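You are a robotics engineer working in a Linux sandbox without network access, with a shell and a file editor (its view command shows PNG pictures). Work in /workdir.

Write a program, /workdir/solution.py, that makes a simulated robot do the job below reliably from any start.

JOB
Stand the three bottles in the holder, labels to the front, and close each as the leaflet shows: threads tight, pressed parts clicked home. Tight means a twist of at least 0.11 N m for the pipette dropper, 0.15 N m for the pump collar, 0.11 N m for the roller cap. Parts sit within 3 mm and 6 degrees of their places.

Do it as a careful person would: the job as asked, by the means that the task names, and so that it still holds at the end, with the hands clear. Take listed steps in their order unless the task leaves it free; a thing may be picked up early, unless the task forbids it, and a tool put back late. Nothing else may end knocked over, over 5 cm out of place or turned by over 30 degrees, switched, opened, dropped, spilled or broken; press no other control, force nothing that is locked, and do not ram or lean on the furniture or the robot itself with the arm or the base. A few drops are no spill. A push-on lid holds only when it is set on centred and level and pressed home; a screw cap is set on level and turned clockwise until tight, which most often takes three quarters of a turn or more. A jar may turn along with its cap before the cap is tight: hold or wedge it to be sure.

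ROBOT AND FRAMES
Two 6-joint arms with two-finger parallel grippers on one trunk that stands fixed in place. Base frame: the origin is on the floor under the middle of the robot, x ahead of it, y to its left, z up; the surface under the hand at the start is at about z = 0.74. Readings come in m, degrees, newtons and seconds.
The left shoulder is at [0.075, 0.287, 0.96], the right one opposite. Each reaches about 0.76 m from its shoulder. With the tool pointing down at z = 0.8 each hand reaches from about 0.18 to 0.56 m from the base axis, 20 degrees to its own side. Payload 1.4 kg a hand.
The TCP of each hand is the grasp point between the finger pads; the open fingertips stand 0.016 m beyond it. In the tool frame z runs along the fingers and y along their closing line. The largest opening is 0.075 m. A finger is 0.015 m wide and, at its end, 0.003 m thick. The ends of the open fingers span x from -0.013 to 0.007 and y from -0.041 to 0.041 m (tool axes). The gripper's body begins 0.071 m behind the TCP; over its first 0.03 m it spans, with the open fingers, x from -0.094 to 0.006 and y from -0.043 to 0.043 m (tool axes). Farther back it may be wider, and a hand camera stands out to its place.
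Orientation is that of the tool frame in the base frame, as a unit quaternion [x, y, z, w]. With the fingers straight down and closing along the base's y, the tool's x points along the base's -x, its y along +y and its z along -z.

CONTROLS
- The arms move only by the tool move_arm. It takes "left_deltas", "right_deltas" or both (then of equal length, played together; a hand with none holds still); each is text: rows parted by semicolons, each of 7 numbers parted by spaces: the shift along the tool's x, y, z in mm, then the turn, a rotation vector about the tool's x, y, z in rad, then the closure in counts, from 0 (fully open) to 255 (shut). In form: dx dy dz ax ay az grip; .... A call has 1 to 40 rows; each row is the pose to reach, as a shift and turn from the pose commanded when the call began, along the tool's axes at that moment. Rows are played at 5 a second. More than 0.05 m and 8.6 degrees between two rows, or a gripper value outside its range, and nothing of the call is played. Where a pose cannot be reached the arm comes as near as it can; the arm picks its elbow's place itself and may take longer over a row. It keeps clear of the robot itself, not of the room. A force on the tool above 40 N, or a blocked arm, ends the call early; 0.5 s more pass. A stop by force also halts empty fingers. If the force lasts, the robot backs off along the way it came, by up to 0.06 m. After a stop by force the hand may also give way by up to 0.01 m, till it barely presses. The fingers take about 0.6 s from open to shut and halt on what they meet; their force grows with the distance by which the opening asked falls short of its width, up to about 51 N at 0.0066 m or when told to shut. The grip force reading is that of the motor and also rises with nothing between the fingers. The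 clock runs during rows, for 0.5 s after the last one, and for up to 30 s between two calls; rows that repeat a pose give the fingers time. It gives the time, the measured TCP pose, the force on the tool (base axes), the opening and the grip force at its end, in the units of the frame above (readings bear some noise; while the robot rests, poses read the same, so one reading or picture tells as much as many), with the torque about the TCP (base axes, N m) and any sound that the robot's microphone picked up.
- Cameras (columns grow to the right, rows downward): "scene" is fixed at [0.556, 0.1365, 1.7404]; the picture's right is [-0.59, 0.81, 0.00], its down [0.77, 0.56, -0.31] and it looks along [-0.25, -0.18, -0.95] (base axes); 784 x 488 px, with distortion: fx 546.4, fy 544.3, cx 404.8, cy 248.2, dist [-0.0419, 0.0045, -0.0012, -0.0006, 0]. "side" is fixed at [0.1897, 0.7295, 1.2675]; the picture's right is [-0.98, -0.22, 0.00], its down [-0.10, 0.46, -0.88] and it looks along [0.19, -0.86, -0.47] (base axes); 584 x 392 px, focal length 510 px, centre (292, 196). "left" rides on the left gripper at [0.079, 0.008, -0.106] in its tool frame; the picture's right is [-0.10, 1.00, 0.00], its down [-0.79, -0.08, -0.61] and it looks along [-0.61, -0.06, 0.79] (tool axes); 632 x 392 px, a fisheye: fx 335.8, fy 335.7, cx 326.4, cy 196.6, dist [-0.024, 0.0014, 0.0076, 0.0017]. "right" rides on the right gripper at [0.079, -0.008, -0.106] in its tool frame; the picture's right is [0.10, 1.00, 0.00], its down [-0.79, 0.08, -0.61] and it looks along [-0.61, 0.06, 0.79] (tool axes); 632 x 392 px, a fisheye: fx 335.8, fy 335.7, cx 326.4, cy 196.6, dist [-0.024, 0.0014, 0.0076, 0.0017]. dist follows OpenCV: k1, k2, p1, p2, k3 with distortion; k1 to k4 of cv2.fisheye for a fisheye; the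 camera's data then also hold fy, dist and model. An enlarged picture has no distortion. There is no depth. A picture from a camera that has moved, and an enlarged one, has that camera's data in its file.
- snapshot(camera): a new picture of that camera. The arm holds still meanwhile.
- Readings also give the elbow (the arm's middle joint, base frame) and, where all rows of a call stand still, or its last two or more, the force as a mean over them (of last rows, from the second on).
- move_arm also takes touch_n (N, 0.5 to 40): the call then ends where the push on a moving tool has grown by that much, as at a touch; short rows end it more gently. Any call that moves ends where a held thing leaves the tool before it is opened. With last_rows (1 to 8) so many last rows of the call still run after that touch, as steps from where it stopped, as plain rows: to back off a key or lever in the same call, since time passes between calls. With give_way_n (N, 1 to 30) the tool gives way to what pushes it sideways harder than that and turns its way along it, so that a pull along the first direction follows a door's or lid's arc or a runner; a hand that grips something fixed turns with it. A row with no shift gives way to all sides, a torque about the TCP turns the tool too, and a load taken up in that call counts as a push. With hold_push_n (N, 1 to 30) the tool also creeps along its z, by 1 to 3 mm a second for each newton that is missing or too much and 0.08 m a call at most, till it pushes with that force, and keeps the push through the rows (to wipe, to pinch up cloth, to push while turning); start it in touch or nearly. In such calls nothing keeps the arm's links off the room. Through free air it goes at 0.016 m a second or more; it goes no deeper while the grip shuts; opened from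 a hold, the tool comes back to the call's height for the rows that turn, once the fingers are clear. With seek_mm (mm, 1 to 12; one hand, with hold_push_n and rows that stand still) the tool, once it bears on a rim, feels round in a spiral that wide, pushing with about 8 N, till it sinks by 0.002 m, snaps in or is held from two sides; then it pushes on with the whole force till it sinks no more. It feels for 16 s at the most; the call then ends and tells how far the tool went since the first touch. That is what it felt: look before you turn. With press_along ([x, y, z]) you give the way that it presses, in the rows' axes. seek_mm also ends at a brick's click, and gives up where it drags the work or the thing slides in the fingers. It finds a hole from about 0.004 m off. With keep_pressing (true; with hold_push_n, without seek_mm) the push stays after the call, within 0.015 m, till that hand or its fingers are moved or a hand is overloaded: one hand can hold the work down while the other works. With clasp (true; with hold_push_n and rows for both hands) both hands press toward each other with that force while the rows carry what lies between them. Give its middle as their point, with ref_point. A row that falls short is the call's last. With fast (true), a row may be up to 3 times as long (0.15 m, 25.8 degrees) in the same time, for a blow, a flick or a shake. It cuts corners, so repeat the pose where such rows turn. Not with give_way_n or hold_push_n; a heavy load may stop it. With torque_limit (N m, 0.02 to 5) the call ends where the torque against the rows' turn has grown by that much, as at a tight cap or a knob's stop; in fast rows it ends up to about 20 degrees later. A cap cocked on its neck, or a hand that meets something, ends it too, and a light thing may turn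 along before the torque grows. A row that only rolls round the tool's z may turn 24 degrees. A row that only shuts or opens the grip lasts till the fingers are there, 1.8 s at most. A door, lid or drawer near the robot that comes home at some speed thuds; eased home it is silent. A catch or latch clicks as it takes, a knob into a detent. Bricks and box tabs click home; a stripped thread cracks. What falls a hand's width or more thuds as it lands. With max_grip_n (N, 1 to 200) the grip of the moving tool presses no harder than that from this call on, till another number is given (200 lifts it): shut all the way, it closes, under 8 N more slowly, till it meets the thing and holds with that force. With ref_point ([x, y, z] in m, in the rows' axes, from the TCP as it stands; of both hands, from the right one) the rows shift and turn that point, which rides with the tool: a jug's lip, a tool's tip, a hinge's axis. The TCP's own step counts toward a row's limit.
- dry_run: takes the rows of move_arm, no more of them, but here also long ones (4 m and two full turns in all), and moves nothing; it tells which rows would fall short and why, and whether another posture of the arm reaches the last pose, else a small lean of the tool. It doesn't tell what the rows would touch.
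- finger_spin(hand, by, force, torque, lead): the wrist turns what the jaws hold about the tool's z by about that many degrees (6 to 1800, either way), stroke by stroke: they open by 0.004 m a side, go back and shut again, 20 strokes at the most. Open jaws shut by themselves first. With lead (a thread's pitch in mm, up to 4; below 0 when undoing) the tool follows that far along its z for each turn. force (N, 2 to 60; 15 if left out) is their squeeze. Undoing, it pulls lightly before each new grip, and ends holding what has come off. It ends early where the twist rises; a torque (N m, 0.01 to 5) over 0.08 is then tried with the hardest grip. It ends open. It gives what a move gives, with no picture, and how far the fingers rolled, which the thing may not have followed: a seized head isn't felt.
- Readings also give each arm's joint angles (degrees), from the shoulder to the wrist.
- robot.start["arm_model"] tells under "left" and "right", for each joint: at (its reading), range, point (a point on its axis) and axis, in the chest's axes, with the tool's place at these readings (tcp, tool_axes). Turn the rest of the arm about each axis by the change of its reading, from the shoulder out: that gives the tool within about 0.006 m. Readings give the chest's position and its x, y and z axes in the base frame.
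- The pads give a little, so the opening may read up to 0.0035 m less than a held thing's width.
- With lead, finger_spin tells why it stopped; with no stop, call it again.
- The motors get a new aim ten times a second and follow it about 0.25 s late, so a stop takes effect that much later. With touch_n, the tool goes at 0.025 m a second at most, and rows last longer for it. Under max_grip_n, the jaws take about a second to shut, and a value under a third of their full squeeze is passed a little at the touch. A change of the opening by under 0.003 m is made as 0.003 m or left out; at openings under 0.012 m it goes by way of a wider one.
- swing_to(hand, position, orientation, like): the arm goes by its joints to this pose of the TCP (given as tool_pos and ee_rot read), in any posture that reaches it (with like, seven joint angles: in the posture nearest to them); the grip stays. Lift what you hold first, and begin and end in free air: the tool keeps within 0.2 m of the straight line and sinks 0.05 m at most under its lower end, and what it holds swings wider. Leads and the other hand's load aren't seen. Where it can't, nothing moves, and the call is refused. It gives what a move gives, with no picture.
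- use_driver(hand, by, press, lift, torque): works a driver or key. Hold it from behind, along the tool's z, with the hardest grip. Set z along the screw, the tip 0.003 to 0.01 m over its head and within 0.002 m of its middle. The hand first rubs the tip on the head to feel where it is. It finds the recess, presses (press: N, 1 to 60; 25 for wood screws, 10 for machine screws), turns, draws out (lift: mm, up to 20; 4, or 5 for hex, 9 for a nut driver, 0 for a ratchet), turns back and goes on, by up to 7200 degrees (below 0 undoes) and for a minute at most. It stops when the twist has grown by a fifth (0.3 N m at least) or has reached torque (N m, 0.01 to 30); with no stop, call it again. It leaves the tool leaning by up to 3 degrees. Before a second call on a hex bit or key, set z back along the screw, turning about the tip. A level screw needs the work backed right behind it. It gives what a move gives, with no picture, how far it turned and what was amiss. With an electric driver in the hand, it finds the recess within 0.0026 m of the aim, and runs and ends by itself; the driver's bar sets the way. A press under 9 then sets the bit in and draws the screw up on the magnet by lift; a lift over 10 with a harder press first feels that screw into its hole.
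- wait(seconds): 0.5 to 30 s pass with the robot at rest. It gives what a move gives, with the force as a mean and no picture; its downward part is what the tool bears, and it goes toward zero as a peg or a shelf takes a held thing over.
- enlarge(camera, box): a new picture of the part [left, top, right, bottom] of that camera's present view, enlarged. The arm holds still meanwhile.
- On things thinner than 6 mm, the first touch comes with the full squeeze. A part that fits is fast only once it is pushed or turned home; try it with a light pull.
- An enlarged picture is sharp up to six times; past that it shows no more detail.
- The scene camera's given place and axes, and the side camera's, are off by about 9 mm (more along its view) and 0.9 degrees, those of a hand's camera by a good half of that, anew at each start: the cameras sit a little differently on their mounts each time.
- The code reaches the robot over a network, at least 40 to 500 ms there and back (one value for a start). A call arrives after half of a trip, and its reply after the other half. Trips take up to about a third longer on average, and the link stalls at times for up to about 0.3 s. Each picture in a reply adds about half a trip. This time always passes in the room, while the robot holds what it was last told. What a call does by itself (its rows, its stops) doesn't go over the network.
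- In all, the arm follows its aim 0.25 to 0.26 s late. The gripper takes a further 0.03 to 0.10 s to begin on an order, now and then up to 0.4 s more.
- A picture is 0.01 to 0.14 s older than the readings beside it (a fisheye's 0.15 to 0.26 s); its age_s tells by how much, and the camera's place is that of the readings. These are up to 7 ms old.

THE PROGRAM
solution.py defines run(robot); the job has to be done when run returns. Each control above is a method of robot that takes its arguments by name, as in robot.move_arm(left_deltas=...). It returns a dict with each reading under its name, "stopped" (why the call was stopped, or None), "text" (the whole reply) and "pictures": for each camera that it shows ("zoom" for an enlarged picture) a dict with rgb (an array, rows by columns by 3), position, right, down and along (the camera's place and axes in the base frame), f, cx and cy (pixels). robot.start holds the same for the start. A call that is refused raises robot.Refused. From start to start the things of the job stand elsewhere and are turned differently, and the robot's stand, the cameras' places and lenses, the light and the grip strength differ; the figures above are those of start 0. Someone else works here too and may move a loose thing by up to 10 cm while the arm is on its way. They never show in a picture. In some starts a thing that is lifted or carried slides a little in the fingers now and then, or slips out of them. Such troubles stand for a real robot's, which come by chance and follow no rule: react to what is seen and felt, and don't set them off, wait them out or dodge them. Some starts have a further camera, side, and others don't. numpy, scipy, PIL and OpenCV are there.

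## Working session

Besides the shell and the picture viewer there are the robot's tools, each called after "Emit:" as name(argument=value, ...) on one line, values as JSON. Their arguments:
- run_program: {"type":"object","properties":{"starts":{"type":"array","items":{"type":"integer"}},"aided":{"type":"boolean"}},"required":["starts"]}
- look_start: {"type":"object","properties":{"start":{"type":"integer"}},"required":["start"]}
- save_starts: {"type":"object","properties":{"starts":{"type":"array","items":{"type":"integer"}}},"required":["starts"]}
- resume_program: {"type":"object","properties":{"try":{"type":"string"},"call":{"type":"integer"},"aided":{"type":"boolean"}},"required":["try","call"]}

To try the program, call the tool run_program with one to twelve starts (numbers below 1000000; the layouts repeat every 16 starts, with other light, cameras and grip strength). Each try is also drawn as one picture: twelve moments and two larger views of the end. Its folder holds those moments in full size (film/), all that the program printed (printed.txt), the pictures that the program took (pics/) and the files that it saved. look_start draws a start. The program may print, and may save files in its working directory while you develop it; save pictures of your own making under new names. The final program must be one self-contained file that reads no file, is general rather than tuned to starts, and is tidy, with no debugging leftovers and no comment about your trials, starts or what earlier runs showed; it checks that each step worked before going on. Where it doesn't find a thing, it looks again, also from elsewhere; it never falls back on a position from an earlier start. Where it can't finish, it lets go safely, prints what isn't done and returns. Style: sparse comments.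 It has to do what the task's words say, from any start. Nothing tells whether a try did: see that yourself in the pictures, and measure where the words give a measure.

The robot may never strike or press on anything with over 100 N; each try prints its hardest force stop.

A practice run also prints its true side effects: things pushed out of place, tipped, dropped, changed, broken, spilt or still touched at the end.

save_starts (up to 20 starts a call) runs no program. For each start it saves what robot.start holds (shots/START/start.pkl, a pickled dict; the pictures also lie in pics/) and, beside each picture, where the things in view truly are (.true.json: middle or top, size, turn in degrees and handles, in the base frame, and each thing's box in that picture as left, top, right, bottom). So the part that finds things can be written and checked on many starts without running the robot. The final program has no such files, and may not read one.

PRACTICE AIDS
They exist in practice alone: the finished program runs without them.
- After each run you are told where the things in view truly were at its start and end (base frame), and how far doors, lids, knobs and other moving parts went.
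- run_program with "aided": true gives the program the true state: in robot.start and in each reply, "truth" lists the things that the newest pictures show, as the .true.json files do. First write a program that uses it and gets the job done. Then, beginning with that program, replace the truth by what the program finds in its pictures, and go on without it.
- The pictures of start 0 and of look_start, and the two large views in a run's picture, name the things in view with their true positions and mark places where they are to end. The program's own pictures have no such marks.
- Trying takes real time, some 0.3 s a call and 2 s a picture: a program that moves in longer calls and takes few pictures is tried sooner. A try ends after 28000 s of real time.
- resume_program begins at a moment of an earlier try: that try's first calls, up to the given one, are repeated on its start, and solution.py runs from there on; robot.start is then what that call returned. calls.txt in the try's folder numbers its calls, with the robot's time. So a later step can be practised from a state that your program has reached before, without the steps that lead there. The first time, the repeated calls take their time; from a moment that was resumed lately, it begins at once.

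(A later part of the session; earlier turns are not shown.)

```bash
cd /workdir && cat src/e_things.py src/g_plan.py
```

```text
# ---------------------------------------------------------------- the things

TRAY_FLOOR, TRAY_HALF = TABLE + 4, np.array([85.7, 111.0])
POCKET_FLOOR, HOLDER_TOP, POCKET_PITCH = 14.0, 36.0, 65.0
RACK_TOP = 64.0
FIXTURES = {"holder": TABLE, "rack": TRAY_FLOOR, "white tray": TRAY_FLOOR, "grey tray": TRAY_FLOOR}
SHOULDER, NECK_TOP = 62.93, 74.83
THREAD = 3.1 / (2 * np.pi)
TIP = 15.8


def bottle_shape(neck, bore):
    return Union(Box([-17.14, -17.14, 0], [17.14, 17.14, SHOULDER], 3.23),
                 Lathe((bore, SHOULDER - 1), (neck, SHOULDER - 1), (neck, NECK_TOP), (bore, NECK_TOP)),
                 Box([-13.33, -17.3, 30.66], [13.33, -17.3, 58.7]))


def tray_shape():
    x, y = TRAY_HALF
    return Union(*[Box([6 - x, s * y, 6], [x - 6, s * y, 6]) for s in (-1, 1)],
                 *[Box([s * x, 6 - y, 6], [s * x, y - 6, 6]) for s in (-1, 1)])


def dome(r, z):
    return [(r * np.cos(a), z + r * np.sin(a), SMOOTH) for a in (0.4, 0.62, 0.85, 1.1, 1.35)] + [(0, z + r)]


SMOOTH = "smooth"
SHAPES = {
    "holder": Union(Box([-99.45, -36.45, 9.95], [99.45, 32.45, HOLDER_TOP]),
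                    hollows=[Box([x - 17.95, -17.95, POCKET_FLOOR - 1.1], [x + 17.95, 17.95, HOLDER_TOP])
                             for x in (-POCKET_PITCH, 0, POCKET_PITCH)]),
    "rack": Union(Box([-62, -17.9, 0], [62, 17.9, RACK_TOP])),
    "white tray": tray_shape(),
    "grey tray": tray_shape(),
    "brown bottle": bottle_shape(9.08, 6.05),
    "green bottle": bottle_shape(10.08, 6.86),
    "blue bottle": bottle_shape(8.07, 6.05),
    "wiper": Lathe((3.75, 0), (5.07, 0), (5.8, 1.02), (5.8, 8.5), (8.7, 8.5), (8.7, 13.57), (5.81, 13.57), (3.75, 11.52)),
    "dropper": Lathe((0, 0), (1.18, 0), (3.07, 10.26, SMOOTH), (3.07, 68.51), (10.81, 68.51), (10.81, 53.76), (12.93, 53.76),
                     (12.93, 71.19, SMOOTH), (12.13, 72), (7.07, 72), (7.88, 89.23, SMOOTH), (6.65, 97.31, SMOOTH),
                     (3.03, 100.34, SMOOTH), (0, 100.65)),
    "pump": Lathe((0, -58), (1.5, -58), (1.5, -20), (4.8, -20), (4.8, 0), (10, 0), (10, 2.6), (6.63, 2.6), (6.63, 12.05),
                  (5.62, 13.05), (2.25, 13.05), (2.25, 20.6), (1.75, 21.1), (0, 21.1)),
    "collar": Lathe((11.23, 0), (13.37, 0), (13.37, 14.59), (7.32, 14.59), (7.32, 12.25), (11.23, 12.25)),
    "button": Lathe((0, 0), (7.25, 0), (7.25, 13.27), (6.24, 14.3), (0, 14.3)),
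    "cover": Lathe((0, 0), (16.66, 0), (16.66, 46.96), (0, 46.96)),
    "ball": Lathe((0, 0), (5.11, 0), (5.84, 1.02), (5.84, 8.46), (7.66, 8.46), (7.66, 16.93), (6.13, 18.46), (4.72, 18.46),
                  *dome(4.82, 17.77)),
    "cap": Lathe((0, 0), (12.15, 0), (12.15, 29.92), (10.63, 31.44), (0, 31.44)),
}


def stands(T):
    return T[2, 2] > 0.7


class Hold:
    """Where on its axis a part is held, from above or from the side; its width there, the squeeze,
    the play in the fingers' height, and how much worse it is than the best hold."""

    def __init__(self, height, width, squeeze, play=1.5, side=False, cost=0.0):
        self.height, self.width, self.squeeze, self.play = height, width, squeeze, play
        self.side, self.cost = side, cost
        self.opening = width + 13

    def pad(self, T):
        return apply(T, [0, 0, self.height])

    def tool(self, T, spin, lean):
        heading = bearing(T[:3, 2 if self.side else 0]) + spin
        tips = self.pad(T) - self.side * min(4, 0.2 * self.width) * UP
        return tool_pose(tips, heading, lean) @ pose([-np.clip(8 * lean, -3, 3), 0, -TIP])


HOLDS = {
    "brown bottle": [Hold(66, 18, 35, 2.0), Hold(46, 34, 35, 2.5, True)],
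    "green bottle": [Hold(66, 20, 35, 2.0), Hold(46, 34, 35, 2.5, True)],
    "blue bottle": [Hold(66, 16, 35, 2.0), Hold(46, 34, 35, 2.5, True)],
    "wiper": [Hold(9.4, 17, 35, 0.8), Hold(12, 17, 30, 1.2, True)],
    "dropper": [Hold(58, 25.4, 24, 2.0), Hold(62, 25.4, 30, 2.0, True), Hold(84, 15, 25, 1.5, True, 5.0)],
    "pump": [Hold(5, 13, 25), Hold(9, 13, 25, 1.2, True)],
    "collar": [Hold(4.5, 26, 26, 1.8), Hold(8, 26, 26, 2.0, True)],
    "button": [Hold(5, 14, 35), Hold(9, 14, 30, 1.2, True)],
    "cover": [Hold(33, 33, 30, 3.0), Hold(35, 33, 25, 2.5, True)],
    "ball": [Hold(10, 15, 35, 1.0), Hold(14, 15, 30, 1.2, True)],
    "cap": [Hold(17, 24, 24, 3.5), Hold(21, 24, 26, 2.0, True)],
}


class Thing(Frame):
    def __init__(self, belief, name):
        super().__init__(belief, belief.room, np.eye(4), np.zeros((6, 6)))
        self.name, self.solid = name, SHAPES[name]
        self.skin, self.hull = self.solid.skin(), self.solid.hull()
        self.size = Size(belief, {"holder": 0.002, "rack": 0.01}.get(name, 0.02 if "tray" in name else 0.005))
        self.middle, self.radius = bounds(self.solid)
        self.span = 2.1 * self.radius + 28
        self.known = self.fastened = self.home = False
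        self.last_seen = None
        self.faces = {0}

    def centre(self):
        return apply(self.pose(), self.middle)

    def top(self):
        return apply(self.pose(), self.hull)[:, 2].max()

    def bottom(self):
        return apply(self.pose(), self.hull)[:, 2].min()

    def points(self):
        return apply(self.pose(), self.skin)

    def holds(self):
        return [hold for hold in HOLDS[self.name] if hold.side != stands(self.pose())]

    def loose(self):
        return self.known and self.parent is self.belief.room and self.name not in FIXTURES

    def lose(self):
        self.known = self.fastened = self.home = False
        self.last_seen = np.r_[self.centre()[:2], TABLE]
        self.put(self.belief.room, self.pose(), np.zeros((6, 6)))


class Seat:
    """Where a part goes on its base. The heights count from the seated part: at which it rests unfastened, first
    meets the base, is surely caught by it and is clear of it. Lip is the height on the part of the edge that
    meets, and play is how far off it may come down."""

    def __init__(self, base, place, rest, entry, caught, clear, lip, play, keyed=False):
        self.base, self.local, self.keyed = base, pose(place), keyed
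        self.rest, self.entry, self.caught, self.clear, self.lip, self.play = rest, entry, caught, clear, lip, play

    def pose(self, rise=0.0, turn=0.0):
        return self.base.pose() @ self.local @ pose([0, 0, rise], rot_z(turn))

    def mouth(self):
        return apply(self.pose(self.entry), [0, 0, self.lip])

    def offset(self, part):
        """Where the part's lip is, seen from where it is to be."""
        return apply(inv(self.pose()) @ part.pose(), [0, 0, self.lip]) - [0, 0, self.lip]

    def has(self, part):
        turn, off = rotvec(inv(self.pose()) @ part.pose()), self.offset(part)
        upright = self.pose()[:3, 2] @ part.pose()[:3, 2] > np.cos(15 * DEG)
        return (part.parent is self.base and upright and norm(off[:2]) < 6 and off[2] < self.caught
                and not (self.keyed and abs(turn[2]) > 20 * DEG))

    def assume_height(self, part, height, sigma):
        T, H, _ = part.belief.relative(self.base, part)
        H = T[2:3, :3] @ adjoint(pose([0, 0, -self.lip]))[:3] @ H
        part.belief.assume(H, [height - self.offset(part)[2]], [sigma])


BOTTLES = {"brown bottle": -POCKET_PITCH, "green bottle": 0.0, "blue bottle": POCKET_PITCH}
# The closures in the leaflet's order: the bottle, the seated part's height on it, then the seat's other measures.
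CLOSURES = {
    "wiper": ("brown bottle", 66.0, 1.0, 8.2, 5.4, 8.2, 0, 0.4),
    "dropper": ("brown bottle", 11.4, 5.5, 68, 64, 68, 0, 1.0),
    "pump": ("green bottle", 74.0, 0.0, 58, 54, 58, -58, 1.2),
    "collar": ("green bottle", 65.5, 5.5, 11, 15, 30, 6, 0.45),
    "button": ("green bottle", 89.0, 1.0, 6.2, 3.4, 6.2, 0, 0.4),
    "cover": ("green bottle", 62.3, 1.0, 17.5, 14.7, 41, 0, 0.6),
    "ball": ("blue bottle", 66.0, 1.0, 8.2, 5.4, 8.2, 0, 0.4),
    "cap": ("blue bottle", 62.7, 5.9, 20, 15, 25.5, 0, 0.6),
}
PRESSED = ("wiper", "button", "cover", "ball")
# The twist that the wrist has to read, in N m: what the job asks, and a margin for the joint's friction.
SCREWED = {"dropper": 0.11 + 0.07, "collar": 0.15 + 0.07, "cap": 0.11 + 0.07}


def seat_of(things, name):
    if name in BOTTLES:
        depth = HOLDER_TOP - POCKET_FLOOR
        return Seat(things["holder"], [BOTTLES[name], 0, POCKET_FLOOR], 0, depth, depth - 3, depth, 0, 0.45, keyed=True)
    bottle, height, *measures = CLOSURES[name]
    return Seat(things[bottle], [0, 0, height], *measures)
# ---------------------------------------------------------------- planning

SPINS = np.arange(36) * 10 * DEG
LEANS = np.array([-24, -17, -9, 0, 8, 15, 22, 28, 34, 40, 46]) * DEG

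# The hand as boxes (x from, x to, y from, y to, z from, z to), with y to either side; a finger's y counts from its pad.
FINGER_BOXES = np.array([[-9, 6, 0, 3.5, 11, TIP], [-14, 6, 0, 4.5, 6, 11], [-23, 6, 0, 6.5, -4, 6],
                         [-32, 6, 0, 9, -14, -4], [-48, 7, 0, 16, -30, -14], [-70, 8, 0, 26, -55, -30]], float)
BODY_BOXES = np.array([[-100, 12, 0, 62, -135, -52], [-92, 4, 0, 48, -240, -135],
                       [60, 112, 0, 30, -142, -90], [0, 70, 0, 22, -150, -105]], float)
CORNERS = np.array([[x, y, z] for x in (0, 1) for y in (2, 3) for z in (4, 5)])


def hand_boxes(opening):
    return np.vstack([FINGER_BOXES + np.array([0, 0, 1, 1, 0, 0]) * opening / 2, BODY_BOXES])


def hand_corners(T, opening):
    corners = hand_boxes(opening)[:, CORNERS]
    return apply(T, np.concatenate([corners, corners * [1, -1, 1]], 1))


class Room:
    """What a hand has to keep clear of: the things, the table, and the leaflet that leans back behind the things."""

    def __init__(self, things, without=()):
        resting = [t for t in things if t.known and not isinstance(t.parent.parent, Joints)]
        self.points = np.vstack([t.points() for t in resting if t not in without] + [np.zeros((1, 3))])
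        self.backs = np.array([[*t.centre()[:2], apply(t.pose(), t.hull)[:, 0].max()] for t in resting] + [[0, 0, 0]])
        self.least_back = min([back for t, back in zip(resting, self.backs[:, 2]) if t.name in FIXTURES] + [700])

    def leaflet_gap(self, P):
        near = np.linalg.norm(self.backs[:, :2] - P[0, :2], axis=1) < 150
        foot = self.backs[near, 2].max(initial=self.least_back) + 25
        return (foot + 0.36 * (P[:, 2] - TABLE) - P[:, 0]).min()

    def clearance(self, T, opening):
        """The least gap round the hand, and the height of its body over the table."""
        boxes, corners = hand_boxes(opening), hand_corners(T, opening)
        P = apply(inv(T), self.points[self.points[:, 2] > corners[..., 2].min() - 9])
        P[:, 1] = np.abs(P[:, 1])
        P = P[(P[:, 1] < 72) & (np.abs(P[:, 0] - 6) < 116) & (P[:, 2] < 26), None]
        outside = np.maximum(boxes[:, ::2] - P, P - boxes[:, 1::2])
        gaps = np.linalg.norm(np.maximum(outside, 0), axis=2) + np.minimum(outside.max(2), 0)
        tips, body = corners[:4, :, 2].min() - TABLE, corners[4:, :, 2].min() - TABLE
        return min(gaps.min(initial=20), tips + 2, body - 9, self.leaflet_gap(corners.reshape(-1, 3))), body


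class Grasp:
    """An arm's hold on a part, with the hand's spin about the upright and its lean."""

    def __init__(self, arm, part, hold, spin, lean):
        self.arm, self.part, self.hold, self.spin, self.lean = arm, part, hold, spin, lean

    def tool(self, turn=0.0):
        return self.hold.tool(self.part.pose(), self.spin + turn, self.lean)

    def pad(self):
        return self.hold.pad(self.part.pose())


def strain(arm, T):
    """What it costs the arm to take a pose; without end if it can't."""
    q = arm.solve(T)
    room = -1 if q is None else arm.chain.room(q) / DEG
    return np.inf if room < 3 else 0.1 * max(0, 13 - room) + 0.25 * q[5] ** 2 + 0.3 * q[4] ** 2


def posture_cost(arm, room, T, opening, lift):
    cost = strain(arm, T)
    if np.isfinite(cost):
        cost = max(cost, strain(arm, raised(T, lift)))
    if np.isfinite(cost):
        gap, body = room.clearance(T, opening)
        cost += np.inf if gap < -3 else 0.06 * max(0, 9 - gap) ** 2 + 8 * max(0, 1.5 - gap)
        cost += 0.0008 * max(0, 60 - body) ** 2
    return cost


def lean_cost(lean):
    return ((lean - 12 * DEG) / (17 * DEG)) ** 2


def spin_costs(arm, room, T, hold, lean, lift, spins=SPINS):
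    return np.array([posture_cost(arm, room, hold.tool(T, spin, lean), hold.opening, lift) for spin in spins])


def seating_costs(arm, room, seat, hold, in_hand, turns):
    """What it costs to bring a part to its seat at each turn about its axis, and at what height it is let go.
    Held from the side, it may go in part way only."""
    highest = max(seat.rest, seat.entry - np.clip(0.6 * seat.entry, 4, 26))
    rises = np.linspace(seat.rest, highest, 2 + int((highest - seat.rest) / 15)) if hold.side else np.zeros(1)
    costs = np.array([[posture_cost(arm, room, seat.pose(rise, turn) @ inv(in_hand), hold.opening, seat.clear + 22 - rise)
                       + 0.08 * rise for turn in turns] for rise in rises])
    return costs.min(0), rises[costs.argmin(0)]


def seat_turns(seat, hold):
    return SPINS if not seat.keyed else SPINS[::9] if hold.side else SPINS[:1]


def lift_for(part):
    return 14 + (max(0, part.parent.top() - part.bottom()) if isinstance(part.parent, Thing) else 0)


def rested(part, hold, spot, turn=0.0):
    """The part's pose when it is put down level, the way up that it is held, with its hold over the spot."""
    T = part.pose()
    R = rot_z(bearing(T[:3, 2])) @ rot([0, np.pi / 2, 0]) if hold.side else rot_z(bearing(T[:3, 0]))
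    if hold.side:
        R = R @ rot_z(bearing((R.T @ T[:3, :3])[:, 0]))
    T = pose(R=rot_z(turn) @ R)
    return shifted(T, spot - [*hold.pad(T)[:2], apply(T, part.hull)[:, 2].min()])


def free_turns(room, part, hold, spot):
    others = cKDTree(room.points)
    return np.array([others.query(apply(rested(part, hold, spot, a), part.skin[::5]))[0].min() > 9 for a in SPINS])


def plan_carry(cell, part, without=(), aside=False):
    """The cost, the grasp to take a part with, and where to put it down if it doesn't go straight to its seat."""
    room, seat, T, lift = cell.room(part, *without), cell.seats[part.name], part.pose(), lift_for(part)
    ways = [(arm, hold, lean) for arm in cell.arms for hold in part.holds() for lean in LEANS if hold.side or lean > -0.2]
    here, there = np.full((2, len(ways), len(SPINS)), np.inf)
    for i, (arm, hold, lean) in enumerate(ways):
        usable = [0, 18] if hold.side else slice(None)
        extra = (hold.cost + lean_cost(lean) * (0.3 if hold.side else 1)) / 2
        here[i, usable] = spin_costs(arm, room, T, hold, lean, lift, SPINS[usable]) + extra
        for s in usable if hold.side else [0]:
            in_hand = inv(hold.tool(T, SPINS[s], lean)) @ T
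            if hold.side:
                there[i, s] = seating_costs(arm, room, seat, hold, in_hand, seat_turns(seat, hold))[0].min() + extra
            else:
                costs = seating_costs(arm, room, seat, hold, in_hand, SPINS)[0] + extra
                there[i] = costs if seat.keyed else costs.min()
    direct = here + there + (np.inf if aside else 0)
    best = direct.min(), direct.argmin(), None
    dbg('PLAN direct', part.name, best[0], 'here', here.min(), 'there', there.min())  #D
    relay = best[0] > 4 + here.min() + there.min() and (part.name != "pump" or not stands(T))
    for spot in cell.spots(part, not aside) if relay else ():
        free = {hold: free_turns(room, part, hold, spot) for hold in part.holds()}
        middle = np.full(here.shape, np.inf)
        for i, (arm, hold, lean) in enumerate(ways):
            if free[hold].any() and np.isfinite(min(here[i].min(), there[i].min())):
                middle[i] = spin_costs(arm, room, rested(part, hold, spot), hold, lean, 14) + lean_cost(lean) / 2
        allowed = np.array([np.where(free[hold], 0, np.inf) for _, hold, _ in ways])
        for k in range(len(SPINS)):
            first, second = (ends + np.roll(middle, -k, 1) for ends in (here + allowed[:, k, None], there))
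            cost = first.min() + second.min() + 4
            if cost < best[0]:
                best = cost, first.argmin(), (spot, SPINS[k])
    cost, (way, s), via = best[0], divmod(best[1], len(SPINS)), best[2]
    arm, hold, lean = ways[way]
    dbg('PLAN', part.name, cost, arm.side, 'h', hold.height, 'lean', lean / DEG, 'spin', SPINS[s] / DEG, 'via', via)  #D
    return cost, Grasp(arm, part, hold, SPINS[s], lean), via and rested(part, hold, *via)


def plan_leg(cell, part):
    """The next carry on a part's way to its seat. That may be to set aside a neighbour that is in the way."""
    cost, *leg = plan_carry(cell, part)
    mine = cKDTree(part.points())
    for other in cell.things.values():
        gap = mine.query(other.points())[0].min() if other.loose() and other is not part else np.inf
        leans_on = gap < 3.5 and not stands(other.pose()) and other.centre()[2] > part.centre()[2]
        if leans_on or (gap < 20 and cost > 14 and plan_carry(cell, part, [other])[0] < cost - 10):
            price, *aside = plan_carry(cell, other, aside=True)
            if price < cost + 25 * leans_on:
                return aside
    if not np.isfinite(cost):
        raise Failed("no arm can take the %s to its place" % part.name)
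    return leg


def plan_strokes(cell, part, most):
    """A grasp from above, and the sweep that turns the part farthest from there at little strain, up to most."""
    room, hold, best = cell.room(part), HOLDS[part.name][0], (np.inf,)
    for arm in cell.arms:
        for lean in LEANS[LEANS >= 0]:
            costs = spin_costs(arm, room, part.pose(), hold, lean, 30)
            for n in range(4, 1 + round(most / SPINS[1])) if most else [0]:
                cost = np.max([np.roll(costs, k) for k in range(n + 1)], 0) + lean_cost(lean) + 40 / (n + 1)
                if cost.min() < best[0]:
                    best = cost.min(), Grasp(arm, part, hold, SPINS[cost.argmin()], lean), n * SPINS[1]
    if len(best) == 1:
        raise Failed("no arm can fasten the %s" % part.name)
    dbg('STROKES', part.name, best[0], best[1].arm.side, np.array([best[1].lean, best[1].spin, best[2]]) / DEG)  #D
    return best[1:]
```

```bash
cd /workdir && cat src/h_cell.py src/k_job.py
```

```text
# ---------------------------------------------------------------- the cell

class Cell:
    """The robot and what is known of the things before it."""

    def __init__(self, robot):
        self.robot = robot
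        self.belief = Belief()
        self.arms = [Arm(self, side, robot.start) for side in ("left", "right")]
        self.things = {name: Thing(self.belief, name) for name in SHAPES}
        self.seats = {name: seat_of(self.things, name) for name in HOLDS}
        self.holder = self.things["holder"]
        self.clicked = False

    def call(self, name, **arguments):
        try:
            reply = getattr(self.robot, name)(**arguments)
        except self.robot.Refused as refusal:
            raise Failed("%s was refused: %s" % (name, refusal))
        if reply.get("clock") is not None:
            for arm in self.arms:
                arm.note(reply)
        heard = reply["text"].partition("heard")[2]
        self.clicked |= "snap" in heard or "click" in heard
        return reply

    def known(self):
        return [thing for thing in self.things.values() if thing.known]

    def trays(self):
        return [thing for thing in self.known() if "tray" in thing.name]

    def room(self, *without):
        return Room(self.things.values(), without)

    def in_tray(self, point, margin=0.0):
        return any((np.abs(apply(inv(t.pose()), point)[:2]) < TRAY_HALF - margin).all() for t in self.trays())

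    def spots(self, part, own):
        """Roomy places in the trays to put a part down at, those near its seat first."""
        others, seat = cKDTree(self.room(part).points[:, :2]), self.seats[part.name].pose()[:3, 3]
        spots = [np.r_[part.centre()[:2], part.bottom()]] if own and part.loose() else []
        for tray in self.trays():
            grid = apply(tray.pose(), [[x, y, 0] for x in range(-48, 49, 16) for y in range(-72, 73, 16)])
            worth = np.minimum(others.query(grid[:, :2])[0], 42) - np.linalg.norm(grid - seat, axis=1) / 30
            for _ in range(3):
                spots.append(grid[worth.argmax()])
                worth[np.linalg.norm(grid - spots[-1], axis=1) < 45] = -np.inf
        return spots

    # Seeing

    def blockers(self, arm, but=None):
        back = inv(arm.camera.pose())
        things = [(t.solid, back @ t.pose()) for t in self.known() if t is not but]
        return things + [(Fingers(arm.width, 0.6), inv(arm.camera.local))]

    def sight(self, view, arm, thing, slips=()):
        return Sighting(view, arm.camera, thing, thing.solid, self.blockers(arm, thing), slips)

    def slip(self, arm, thing):
        """How a thing may have moved unseen."""
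        if thing is arm.held:
            in_hand = np.diag(np.array([4, 0.3, 4, 2 * DEG, 9 * DEG, 2 * DEG]) ** 2)
            return about(thing.local, np.array([0, 0, TIP - 3]), in_hand) + doubt(0, 0, 0, 7)
        if thing.name in FIXTURES:
            return doubt(1, 0, 0, 0.5) if thing is self.holder else doubt(3, 0, 0, 1.5)
        if thing.loose():
            cov = doubt(4, 1.5, 5, 8)
        else:
            cov = doubt(0.4, 0, 0.4, 1) if thing.home else doubt(0.5, 2.5, 1.5, 1)
        return about(thing.pose(), thing.centre(), cov)

    def see(self, view, arm, thing, least=0.45):
        best = self.sight(view, arm, thing)
        if best.support < least + 0.15 or best.surprise > 3.5:
            slips = [(thing, self.slip(arm, thing))] + [(arm.joints, Joints.JOLT)] * (thing is not arm.held)
            moved = self.sight(view, arm, thing, slips)
            if moved.support > best.support + (0.08 if best.surprise < 3.5 else -0.02):
                best = moved
        if best.support >= least:
            best.learn()
        else: dbg('  NOT SEEN', thing.name, *getattr(best, 'note', ())[2:])  #D
        return best.support >= least

    def look(self, arm, point, span, *things):
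        view = arm.picture(point, span)
        return [self.see(view, arm, thing) for thing in things]

    def look_at_fingers(self, arm):
        if not arm.knows_fingers:
            view = arm.picture(apply(arm.tool.pose(), [0, 0, -15]), 200)
            sighting = Sighting(view, arm.camera, arm.tool, Fingers(arm.width))
            arm.knows_fingers = sighting.support > 0.6
            if arm.knows_fingers:
                sighting.learn()

    # Going about

    def hand_points(self, arm, q):
        T = arm.tool_at(q)
        held = [apply(T @ arm.held.local, arm.held.hull)] if arm.held else []
        return np.vstack([hand_corners(T, arm.opening).reshape(-1, 3), *held])

    def lifted(self, arm, q, level, straight=True):
        """The posture raised until all of the hand is above the level: straight up where the arm reaches."""
        rise = level - self.hand_points(arm, q)[:, 2].min()
        higher = arm.solve(raised(arm.tool_at(q), rise)) if straight and rise > 0 else None
        if higher is not None and arm.chain.room(higher) > 0:
            return higher
        for _ in range(60):
            if self.hand_points(arm, q)[:, 2].min() >= level:
                break
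            q = q - DEG * SHOULDER_ONLY
        return q

    def off_leaflet(self, arm, q, room):
        gap = room.leaflet_gap(self.hand_points(arm, q))
        nearer = arm.solve(shifted(arm.tool_at(q), [gap, 0, 0])) if gap < 0 else None
        return q if nearer is None or arm.chain.room(nearer) < 0 else nearer

    def travel(self, arm, goal, opening=None):
        """Goes up, across above all things, and down to the goal."""
        room = self.room()
        level = max([t.top() for t in self.known() if t is not arm.held] + [TABLE + 87]) + 14
        start, end = self.lifted(arm, arm.q, level), self.lifted(arm, goal, level)
        across = [self.off_leaflet(arm, self.lifted(arm, q, level - 2, False), room) for q in arm.steps(start, end, 34)]
        up, down = arm.steps(arm.q, start, 24), arm.steps(end, goal, 20)
        aims = arm.led(up + across + down + [goal])
        arm.play(aims, [arm.opening] * len(up) + [opening or arm.opening] * (len(aims) - len(up)))

    def park(self, arm):
        q = np.array([np.sign(arm.chain.base[1]) * 32, 0, 8, -98, 0, 0]) * DEG
        if np.abs(arm.q - q).max() > 4 * DEG:
            self.travel(arm, q)

    def make_way(self, arm):
        self.park(self.arms[arm is self.arms[0]])
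# ---------------------------------------------------------------- the job

def advance(cell, part):
    """Does the next step that the part needs."""
    seat = cell.seats[part.name]
    for thing in (cell.holder, seat.base, part):
        find(cell, thing)
    if len(part.faces) > 1 and stands(part.pose()):
        find_label(cell, part)
    if not seat.has(part):
        grasp, spot = plan_leg(cell, part)
        pick(cell, grasp)
        MARK('held ' + grasp.part.name)  #D
        if spot is not None:
            return put_down(cell, grasp.arm, spot)
        set_in(cell, grasp.arm, seat)
        if part.name in PRESSED and not grasp.hold.side:
            press(cell, grasp.arm, seat)
        leave_in(cell, grasp.arm, seat)
    elif part.name in SCREWED:
        screw(cell, part, seat)
    else:
        grasp, _ = plan_strokes(cell, part, 0)
        cell.clicked = False
        take_hold(cell, grasp)
        if part.name in PRESSED:
            press(cell, grasp.arm, seat)
        else:
            bear_down(grasp.arm, seat.offset(part)[2], 6, 3)
        leave_in(cell, grasp.arm, seat)
    part.home = is_home(cell, part)
    if part.home:
        seat.assume_height(part, 0, 0.2)


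def is_home(cell, part):
    seat = cell.seats[part.name]
    needs_fastening = part.name in PRESSED or part.name in SCREWED
    return part.known and seat.has(part) and seat.offset(part)[2] < 3 and (part.fastened or not needs_fastening)


def recover(cell):
    """After a step that failed: puts down what a hand still holds, opens it and draws it up."""
    cell.call("wait", seconds=0.5)
    for arm in cell.arms:
        part = arm.held
        if part and abs(arm.width + 1 - arm.grasp.hold.width) < 5:
            seat = cell.seats[part.name]
            if norm(seat.offset(part)[:2]) < 4 and seat.offset(part)[2] < seat.caught:
                leave_in(cell, arm, seat)
            else:
                put_down(cell, arm, safe_spot(cell, arm))
        elif part:
            arm.grasp = None
            part.lose()
        if arm.opening < arm.width + 1:
            let_go(arm, min(WIDEST, max(arm.width + 13, 30)))
        arm.follow(arm.steps(arm.q, cell.lifted(arm, arm.q, TABLE + 140), 12))


def safe_spot(cell, arm):
    part, hold = arm.held, arm.grasp.hold
    room, options = cell.room(part), []
    for spot in cell.spots(part, False) + [np.r_[part.centre()[:2] - [90, 0], TABLE]]:
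        for turn in SPINS[free_turns(room, part, hold, spot)][::2]:
            T = rested(part, hold, spot, turn)
            options.append((posture_cost(arm, room, T @ inv(part.local), hold.opening, 25), T))
    if not options:
        raise Failed("there is no room to put the %s down" % part.name)
    return min(options, key=lambda option: option[0])[1]


def attempt(cell, step, *arguments):
    """Runs a step; if it fails, gets the hands free and returns the trouble."""
    try:
        step(cell, *arguments)
    except Failed as trouble:
        dbg('TROUBLE', trouble)  #D
        for _ in range(3):
            with suppress(Failed):
                recover(cell)
                break
        return trouble


def comes_after(name):
    """The parts that have to be home before this one goes on."""
    if name in BOTTLES:
        return []
    bottle, order = CLOSURES[name][0], list(CLOSURES)
    return [bottle] + [other for other in order[:order.index(name)] if CLOSURES[other][0] == bottle]


def work(cell, patience, troubles):
    """Keeps doing the next step of the first part that isn't home and can go on."""
    while True:
        ready = [name for name in patience if patience[name] > 0 and not cell.things[name].home
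                 and all(cell.things[other].home for other in comes_after(name))]
        if not ready:
            return
        MARK(ready[0])  #D
        trouble = attempt(cell, advance, cell.things[ready[0]])
        patience[ready[0]] -= np.inf if isinstance(trouble, Lost) else 2 if trouble else 1
        if trouble:
            troubles[ready[0]] = trouble


def inspect(cell):
    """Looks once more at the bottles and what tops them, from a second side where the first leaves a doubt."""
    tops = {bottle: cell.things[name] for name, (bottle, *_) in CLOSURES.items() if cell.things[name].home}
    unsure = list(tops.values())
    for turn, arm in ((turn, arm) for turn in (0, 0.8, -0.8) for arm in cell.arms):
        if unsure and lookout(cell, arm, raised(cell.holder.pose(), 70)[:3, 3], turn, 260, 28 * DEG):
            cell.look(arm, cell.holder.place(), 260, cell.holder)
            unsure = [part for part in unsure if not (
                all(cell.look(arm, part.centre(), part.span + 60, part.parent, part)) and is_home(cell, part))]
    for part in unsure:
        part.lose()


def run(robot):
    cell = Cell(robot)
    patience, troubles = dict.fromkeys([*BOTTLES, *CLOSURES], 18), {}
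    attempt(cell, survey)
    work(cell, patience, troubles)
    attempt(cell, inspect)
    work(cell, patience, troubles)
    for arm in cell.arms:
        attempt(cell, Cell.park, arm)
    for name in patience:
        if not cell.things[name].home:
            print("Not done: the %s (%s)." % (name, troubles.get(name, "it didn't get home")))
```

```bash
cd /workdir && cat src/i_find.py
```

```text
# ---------------------------------------------------------------- finding

# Colours as ranges of the logarithms of red over green, blue over green, and brightness over white.
PAINTS = {
    "light": ([-0.22, -0.3, -0.6], [0.22, 0.16, 2]),
    "grey": ([-0.2, -0.2, -1.25], [0.2, 0.2, 2]),
    "black": ([-0.3, -0.4, -9], [0.4, 0.3, -0.7]),
    "brown": ([0.35, -9, -9], [9, -0.17, -0.1]),
    "green": ([-9, -9, -9], [0.0, -0.22, 2]),
    "blue": ([-9, 0.45, -9], [0.1, 9, 2]),
    "sky": ([-9, 0.16, -9], [-0.14, 0.56, 2]),
    "gold": ([0.08, -9, -0.9], [0.42, -0.4, 2]),
}


def patch(x, y, z, half_x, half_y):
    return Box([x - half_x, y - half_y, z], [x + half_x, y + half_y, z]).skin()[::2]


def core(name, low=-99, high=99):
    P = SHAPES[name].skin() * [0.75, 0.75, 1]
    return P[(P[:, 2] >= low) & (P[:, 2] <= high)]


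# The colours that tell each thing, with points that show them; the first one leads the search.
COLOURS = {
    "rack": [("sky", patch(0, 0, RACK_TOP, 22, 12))],
    "white tray": [("light", patch(0, 0, 0, 75, 100))],
    "holder": [(paint, patch(k * POCKET_PITCH, 0, 24.5, 4, 4)) for paint, k in (("green", 0), ("brown", -1), ("blue", 1))],
    "brown bottle": [("brown", core("brown bottle", 55))],
    "green bottle": [("green", core("green bottle", 55))],
    "blue bottle": [("blue", core("blue bottle", 55))],
    "dropper": [("gold", core("dropper", 55, 69)), ("black", core("dropper", 78))],
    "cap": [("black", core("cap"))],
    "collar": [("grey", core("collar"))],
    "button": [("black", core("button"))],
    "ball": [("light", core("ball"))],
    "wiper": [("light", core("wiper"))],
    "pump": [("light", core("pump", 0))],
    "cover": [("grey", core("cover"))],
}
# Things that neither colour nor size tells from other things; they need a closer fit.
PLAIN = ("collar", "button", "ball", "wiper", "pump", "white tray", "grey tray")
TRAY_LOADS = {"white tray": (*BOTTLES, "cap", "cover"),
              "grey tray": ("rack", "dropper", "pump", "collar", "button", "ball", "wiper")}
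# Places that the rack offers: its two holes, and its tray on either side.
ON_RACK = {
    "pump": [pose([x, 0, RACK_TOP]) for x in (-36, 36)],
    "dropper": [pose([x, 0, RACK_TOP - 53.2]) for x in (-36, 36)],
    "grey tray": [pose([0, y, 0]) for y in (-72, 72)],
}


def paint_map(view, paint):
    if paint not in view.maps:
        dullest = view.soft.min(2)
        white = np.median(view.soft[dullest >= np.percentile(dullest, 80)], 0)
        x = np.log((view.soft + 4) / (white + 4))
        tones = np.dstack([x[..., 0] - x[..., 1], x[..., 2] - x[..., 1], x.max(2)])
        low, high = PAINTS[paint]
        view.maps[paint] = np.clip(0.5 + np.minimum(tones - low, high - tones).min(2) / 0.16, 0, 1).astype(np.float32)
    return view.maps[paint]


def paint_share(view, paint, points):
    uv = view.project(points)
    return float(view.sample(paint_map(view, paint), uv).mean())


def colour_fit(view, name, T):
    return np.prod([min(1.0, paint_share(view, paint, apply(T, P)) / 0.55) for paint, P in COLOURS[name]])


def rests(name, upright):
    """The poses in which a thing may rest on the level zero, at every turn that looks different."""
    solid = SHAPES[name]
    hull, radius = solid.hull(), bounds(solid)[1]
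    if not upright:
        lying = pose([0, 0, hull[:, 0].max()], rot([0, np.pi / 2, 0]))
        sweep, step = 2 * np.pi, min(20 * DEG, 4.5 / radius)
    else:
        lying = np.eye(4)
        sweep = 0.1 if isinstance(solid, Lathe) else np.pi / 2 if "bottle" in name else 2 * np.pi if name == "holder" else np.pi
        step = min(15 * DEG, 7.0 / radius)
    return [pose(R=rot_z(a)) @ lying for a in np.linspace(0, sweep, int(np.ceil(sweep / step)), endpoint=False)]


def likely_places(view, camera, name, poses, level, most=4):
    """Slides the thing's outline over the parts of the picture that have its colour; the best poses in the room."""
    solid, (paint, points) = SHAPES[name], COLOURS[name][0]
    key, radius, hull = points.mean(0), bounds(solid)[1], solid.hull()
    height = apply(poses[0], key)[2]
    pixel = (camera[2, 3] - level - height) / view.f * 1.1
    shrink = int(np.clip(round(radius / 45 / pixel), 1, 4))
    view, pixel = view.reduced(shrink), pixel * shrink
    blur = max(3, int(np.ptp(points, axis=0)[:2].min() / pixel))
    fits = cv2.blur(paint_map(view, paint), (blur, blur)) > 0.35
    fits &= cv2.blur(view.edge_maps(1).max(0), (int(2 * radius / pixel),) * 2) > 0.2
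    uv = np.argwhere(fits[::2, ::2])[:, ::-1] * 2
    places = view.on_level(camera, uv, level + height)
    near = np.linalg.norm(places - camera[:3, 3], axis=1) < 620
    tiles = (uv[near] // (110 if shrink < 3 else 55)) @ [1, 100]
    back, found = inv(camera), []
    for tile in np.unique(tiles):
        here = places[near][tiles == tile]
        for rest in poses:
            T = shifted(rest, here.mean(0) - apply(rest, key))
            score = view.match(solid, back @ T, (here - here.mean(0)) @ back[:3, :3].T, 1, most=60, whole=True)
            T = shifted(T, here[score.argmax()] - here.mean(0))
            found.append((score.max() * colour_fit(view, name, back @ T), T))
    best = []
    for score, T in sorted(found, key=lambda pair: -pair[0]):
        apart = [np.abs(apply(T, hull) - apply(B, hull)).max() for B in best]
        if score > 0.2 and len(best) < most and min(apart, default=np.inf) > 4 + radius / 4:
            best.append(T)
    return best


def suppose(cell, arm, thing, T):
    """Takes the thing to be where a picture suggests; T rests on the middle level between table and tray."""
    centre, fixture = apply(T, thing.middle), thing.name in FIXTURES
    level = FIXTURES.get(thing.name, TRAY_FLOOR if cell.in_tray(centre) else TABLE + 1)
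    T = raised(T, level - FIXTURES.get(thing.name, TABLE + 2))
    if fixture or (stands(T) and cell.in_tray(centre, 12)):
        cov = doubt(60, 0.2, 0.15, 5) if fixture else doubt(60, 0.4, 1.5, 8)
    else:
        cov = doubt(60, 2, 2, 8) if stands(T) else doubt(60, 5, 9, 7)
    thing.put(cell.belief.room, T, about(T, centre, cov))
    seen, H, _ = cell.belief.relative(arm.camera, thing)
    across = np.linalg.svd(apply(seen, thing.middle)[None])[2][1:]
    H = across @ seen[:3, :3] @ adjoint(pose(-thing.middle))[:3] @ H
    cell.belief.assume(H, np.zeros(2), [1 + thing.radius / 40] * 2)


def place_guess(cell, arm, thing, parent, T):
    if parent is None:
        suppose(cell, arm, thing, T)
    elif parent.name == "rack":
        thing.put(parent, T, doubt(1.2, 0.3, 1 * (thing.name not in FIXTURES), 0.3))
    else:
        thing.put(parent, T, doubt(0.7, 2.5, 1.5, 2))


def overlaps(cell, thing):
    P = apply(thing.pose(), thing.skin * [0.7, 0.7, 1])
    others = [t for t in cell.known() if t is not thing and t is not thing.parent]
    return any(t.solid.inside(apply(inv(t.pose()), P)).mean() > 0.15 for t in others if thing.parent is cell.belief.room)


def guess_score(cell, arm, view, thing, parent, T):
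    """How well the picture bears a guess out: all round the outline, and over enough of it. 0.56 is enough."""
    place_guess(cell, arm, thing, parent, T)
    sighting = None if overlaps(cell, thing) else cell.sight(view, arm, thing)
    if not sighting or not sighting.support:
        return 0.0
    fit, plain = sighting.fit, thing.name in PLAIN and parent is not cell.things["rack"]
    plain |= thing.name != "dropper" and not stands(T)
    whole = len(view.visible_edges(thing.solid, fit.T, [(parent.solid, fit.T @ inv(T))] if parent else (), 4.0, True)[0])
    score = min(fit.support, fit.weakest + (0.2 if plain else 0.3)) * min(1.0, fit.count / max(whole, 1) / 0.65)
    return score + 0.1 * (not plain)


def guesses_for(cell, arm, view, thing, upright):
    name, camera, guesses = thing.name, arm.camera.pose(), []
    rack, seat = cell.things["rack"], cell.seats.get(name)
    if upright and name in ON_RACK:
        guesses += [(rack, T) for T in ON_RACK[name] if rack.known]
    else:
        level = FIXTURES.get(name, TABLE + 2)
        guesses += [(None, T) for T in likely_places(view, camera, name, rests(name, upright), level)]
    if upright and thing.last_seen is not None and seat and seat.base.known:
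        if colour_fit(view, name, inv(camera) @ seat.pose(seat.rest)) > 0.4:
            guesses.append((seat.base, seat.local @ pose([0, 0, seat.rest / 2])))
    return guesses


def search(cell, arm, view, things, upright, least):
    """Looks for things in a wide picture. A part counts as found once a close picture bears it out."""
    guesses = [(guess_score(cell, arm, view, thing, *guess), thing.centre(), thing, *guess)
               for thing in things if not thing.known for guess in guesses_for(cell, arm, view, thing, upright)]
    guesses = sorted((g for g in guesses if g[0] > least - 0.15), key=lambda g: -g[0])
    if guesses: dbg(' guesses', upright, [(g[2].name, round(g[0], 2), np.round(g[1][:2]).tolist()) for g in guesses])  #D
    while guesses:
        _, centre, thing, *_ = guesses[0]
        rivals = [g[2:] for g in guesses if norm(g[1] - centre) < 14]
        close = view if thing.name in FIXTURES else arm.picture(centre, 1.15 * thing.span)
        scores = [guess_score(cell, arm, close, *rival) for rival in rivals]
        dbg(' rivals', [(g[0].name, round(s, 2)) for g, s in zip(rivals, scores)])  #D
        if max(scores) > least:
            thing, *guess = rivals[int(np.argmax(scores))]
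            place_guess(cell, arm, thing, *guess)
            cell.sight(close, arm, thing).learn()
            thing.known = True
            if thing.name in BOTTLES:
                thing.faces = {0, 1, 2, 3}
                read_label(cell, arm, close, thing)
            dbg(' FOUND', thing.name, thing.centre(), thing.pose()[:3, 2], TRUTH(thing.name))  #D
        guesses = [g for g in guesses if norm(g[1] - centre) >= 14 and not g[2].known]


def read_label(cell, arm, view, bottle):
    """Rules out the bottle's faces that show no print; once the label is placed, turns the bottle's axes to it."""
    area = np.array([[x, -17.6, z] for x in np.linspace(-10, 10, 21) for z in np.linspace(36, 52, 17)])
    seen, prints = inv(arm.camera.pose()) @ bottle.pose(), {}
    for face in sorted(bottle.faces):
        T = seen @ pose(R=rot_z(face * np.pi / 2))
        P = apply(T, area)
        shown = view.shows(view.project(P)) & ~view.hidden(P, cell.blockers(arm, bottle))
        pixels = T[:3, 1] @ unit(P.mean(0)) * view.f / norm(P.mean(0))
        if pixels > 0.6 and shown.mean() > 0.7:
            slope = view.sample(view.slope, view.project(P[shown])).mean() - 1.2 * view.grain
            prints[face] = slope * np.sqrt(pixels) / np.linalg.norm(view.sample(view.soft, view.project(P[shown])).mean(0))
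    dbg('  label', bottle.name, {k: round(float(v), 3) for k, v in prints.items()})  #D
    bottle.faces -= {face for face, amount in prints.items() if amount < 0.007}
    if prints and max(prints.values()) > 0.022:
        bottle.faces = {max(prints, key=prints.get)}
    if len(bottle.faces) == 1:
        bottle.rename_axes(rot_z(bottle.faces.pop() * np.pi / 2))
        bottle.faces = {0}
    bottle.faces = bottle.faces or {0, 1, 2, 3}


def lookout(cell, arm, target, turn=0.0, distance=380.0, slant=14 * DEG):
    """Takes the camera to a distance from the target, with the target slanted from the fingers' line."""
    options = []
    for lean in LEANS[3:8]:
        T = tool_pose([0, 0, 0], bearing(target - arm.chain.base) + turn, lean)
        T = shifted(T, target - apply(T, arm.mount[:3, 3] + distance * np.array([-np.sin(slant), 0, np.cos(slant)])))
        options.append((posture_cost(arm, cell.room(), T, arm.opening, 0) + (lean / (15 * DEG)) ** 2, T))
    cost, T = min(options, key=lambda option: option[0])
    if cost < 20:
        cell.make_way(arm)
        cell.travel(arm, arm.reach(T), WIDEST)
        cell.look_at_fingers(arm)
    return cost < 20


def in_plain_view(cell, arm, view, thing):
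    P = apply(inv(arm.camera.pose()), thing.points()[::7])
    return (view.shows(view.project(P), 12) & ~view.hidden(P, cell.blockers(arm, thing))).mean() > 0.85


def look_over(cell, arm, place, turn, wanted, least=0.56):
    """Checks what is known about a place, and looks for the wanted things there."""
    dbg('LOOK', arm.side, place, turn, [t.name for t in wanted if not t.known])  #D
    if not lookout(cell, arm, place, turn):
        return
    view = arm.picture(place, 380)
    for thing in cell.known():
        if thing.name in FIXTURES:
            cell.see(view, arm, thing)
        elif thing.loose() and norm(thing.centre() - place) < 140 and in_plain_view(cell, arm, view, thing):
            if not (cell.see(view, arm, thing, 0.4) or cell.look(arm, thing.centre(), 1.3 * thing.span, thing)[0]):
                thing.lose()
    wanted = [t for t in cell.things.values() if not t.known and (t in wanted or t.last_seen is not None)]
    parts = [t for t in wanted if t.name not in FIXTURES]
    fixtures = [t for t in wanted if t.name in FIXTURES]
    for thing in fixtures:
        search(cell, arm, view, [thing], True, least)
    search(cell, arm, view, [t for t in parts if t.name == "dropper"], False, least)
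    search(cell, arm, view, parts, True, least)
    if sum(not t.known for t in parts) <= 3:
        search(cell, arm, view, [t for t in parts if t.name != "dropper"], False, least)
    if any(t.known for t in parts):
        search(cell, arm, view, fixtures, True, least)


def table_places(near):
    places = [np.array([x, y, TABLE]) for x in (460, 300, 600) for y in range(-500, 501, 250)]
    return sorted(places, key=lambda place: norm(place - near))


def look_at_place(cell, place, turn, wanted, least=0.56):
    look_over(cell, cell.arms[int(place[1] < -20)], place, turn, wanted, least)


def survey(cell):
    """Each arm looks at the holder and then at the tray on its side."""
    for arm in cell.arms:
        cell.park(arm)
        cell.look_at_fingers(arm)
    for arm, (name, load) in zip(cell.arms, TRAY_LOADS.items()):
        tray, parts = cell.things[name], [cell.things[part] for part in load]
        middle = cell.holder.place() if cell.holder.known else np.array([480, -40, TABLE])
        look_over(cell, arm, middle, 0, [cell.holder])
        place = middle + [-20, np.sign(arm.chain.base[1]) * 260, 0]
        for turn in (0, 0, 0.8, -0.8):
            look_over(cell, arm, place, turn, [tray, *parts])
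            seen = [thing.place()[:2] for thing in parts if thing.known]
            if len(seen) == len(parts) and tray.known:
                break
            if tray.known or seen:
                place = np.r_[tray.place()[:2] if tray.known else np.mean(seen, 0), TABLE]


def find(cell, thing):
    """Looks for a thing where it was last seen, from several sides, and then all over the table, less strictly."""
    homes = [t.place() for t in cell.trays() if thing.name in TRAY_LOADS[t.name]]
    near = thing.last_seen if thing.last_seen is not None else (homes + [np.array([460, 0, TABLE])])[0]
    views = [(near, turn, 0.56) for turn in (0, 0.9, -0.9)] + [(place, 0, 0.56) for place in table_places(near)[:5]]
    views += [(near, turn, 0.48) for turn in (0.45, -0.45)] + [(place, 0.4, 0.5) for place in table_places(near)]
    for place, turn, least in views:
        if thing.known:
            return
        look_at_place(cell, place, turn, [thing], least)
    if not thing.known:
        raise Lost("the %s is nowhere to be seen" % thing.name)


def find_label(cell, bottle):
    for turn in (0, 1.2, -1.2, 0.6, -0.6, 1.9, -1.9):
        for arm in cell.arms[::1 if bottle.place()[1] > -20 else -1]:
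            if len(bottle.faces) > 1 and lookout(cell, arm, bottle.centre(), turn, 240, 32 * DEG):
                view = arm.picture(bottle.centre(), 1.2 * bottle.span)
                if not cell.see(view, arm, bottle, 0.4):
                    bottle.lose()
                    raise Failed("the %s isn't where it was" % bottle.name)
                read_label(cell, arm, view, bottle)
                break
    if len(bottle.faces) > 1:
        raise Failed("the label of the %s can't be made out" % bottle.name)
```

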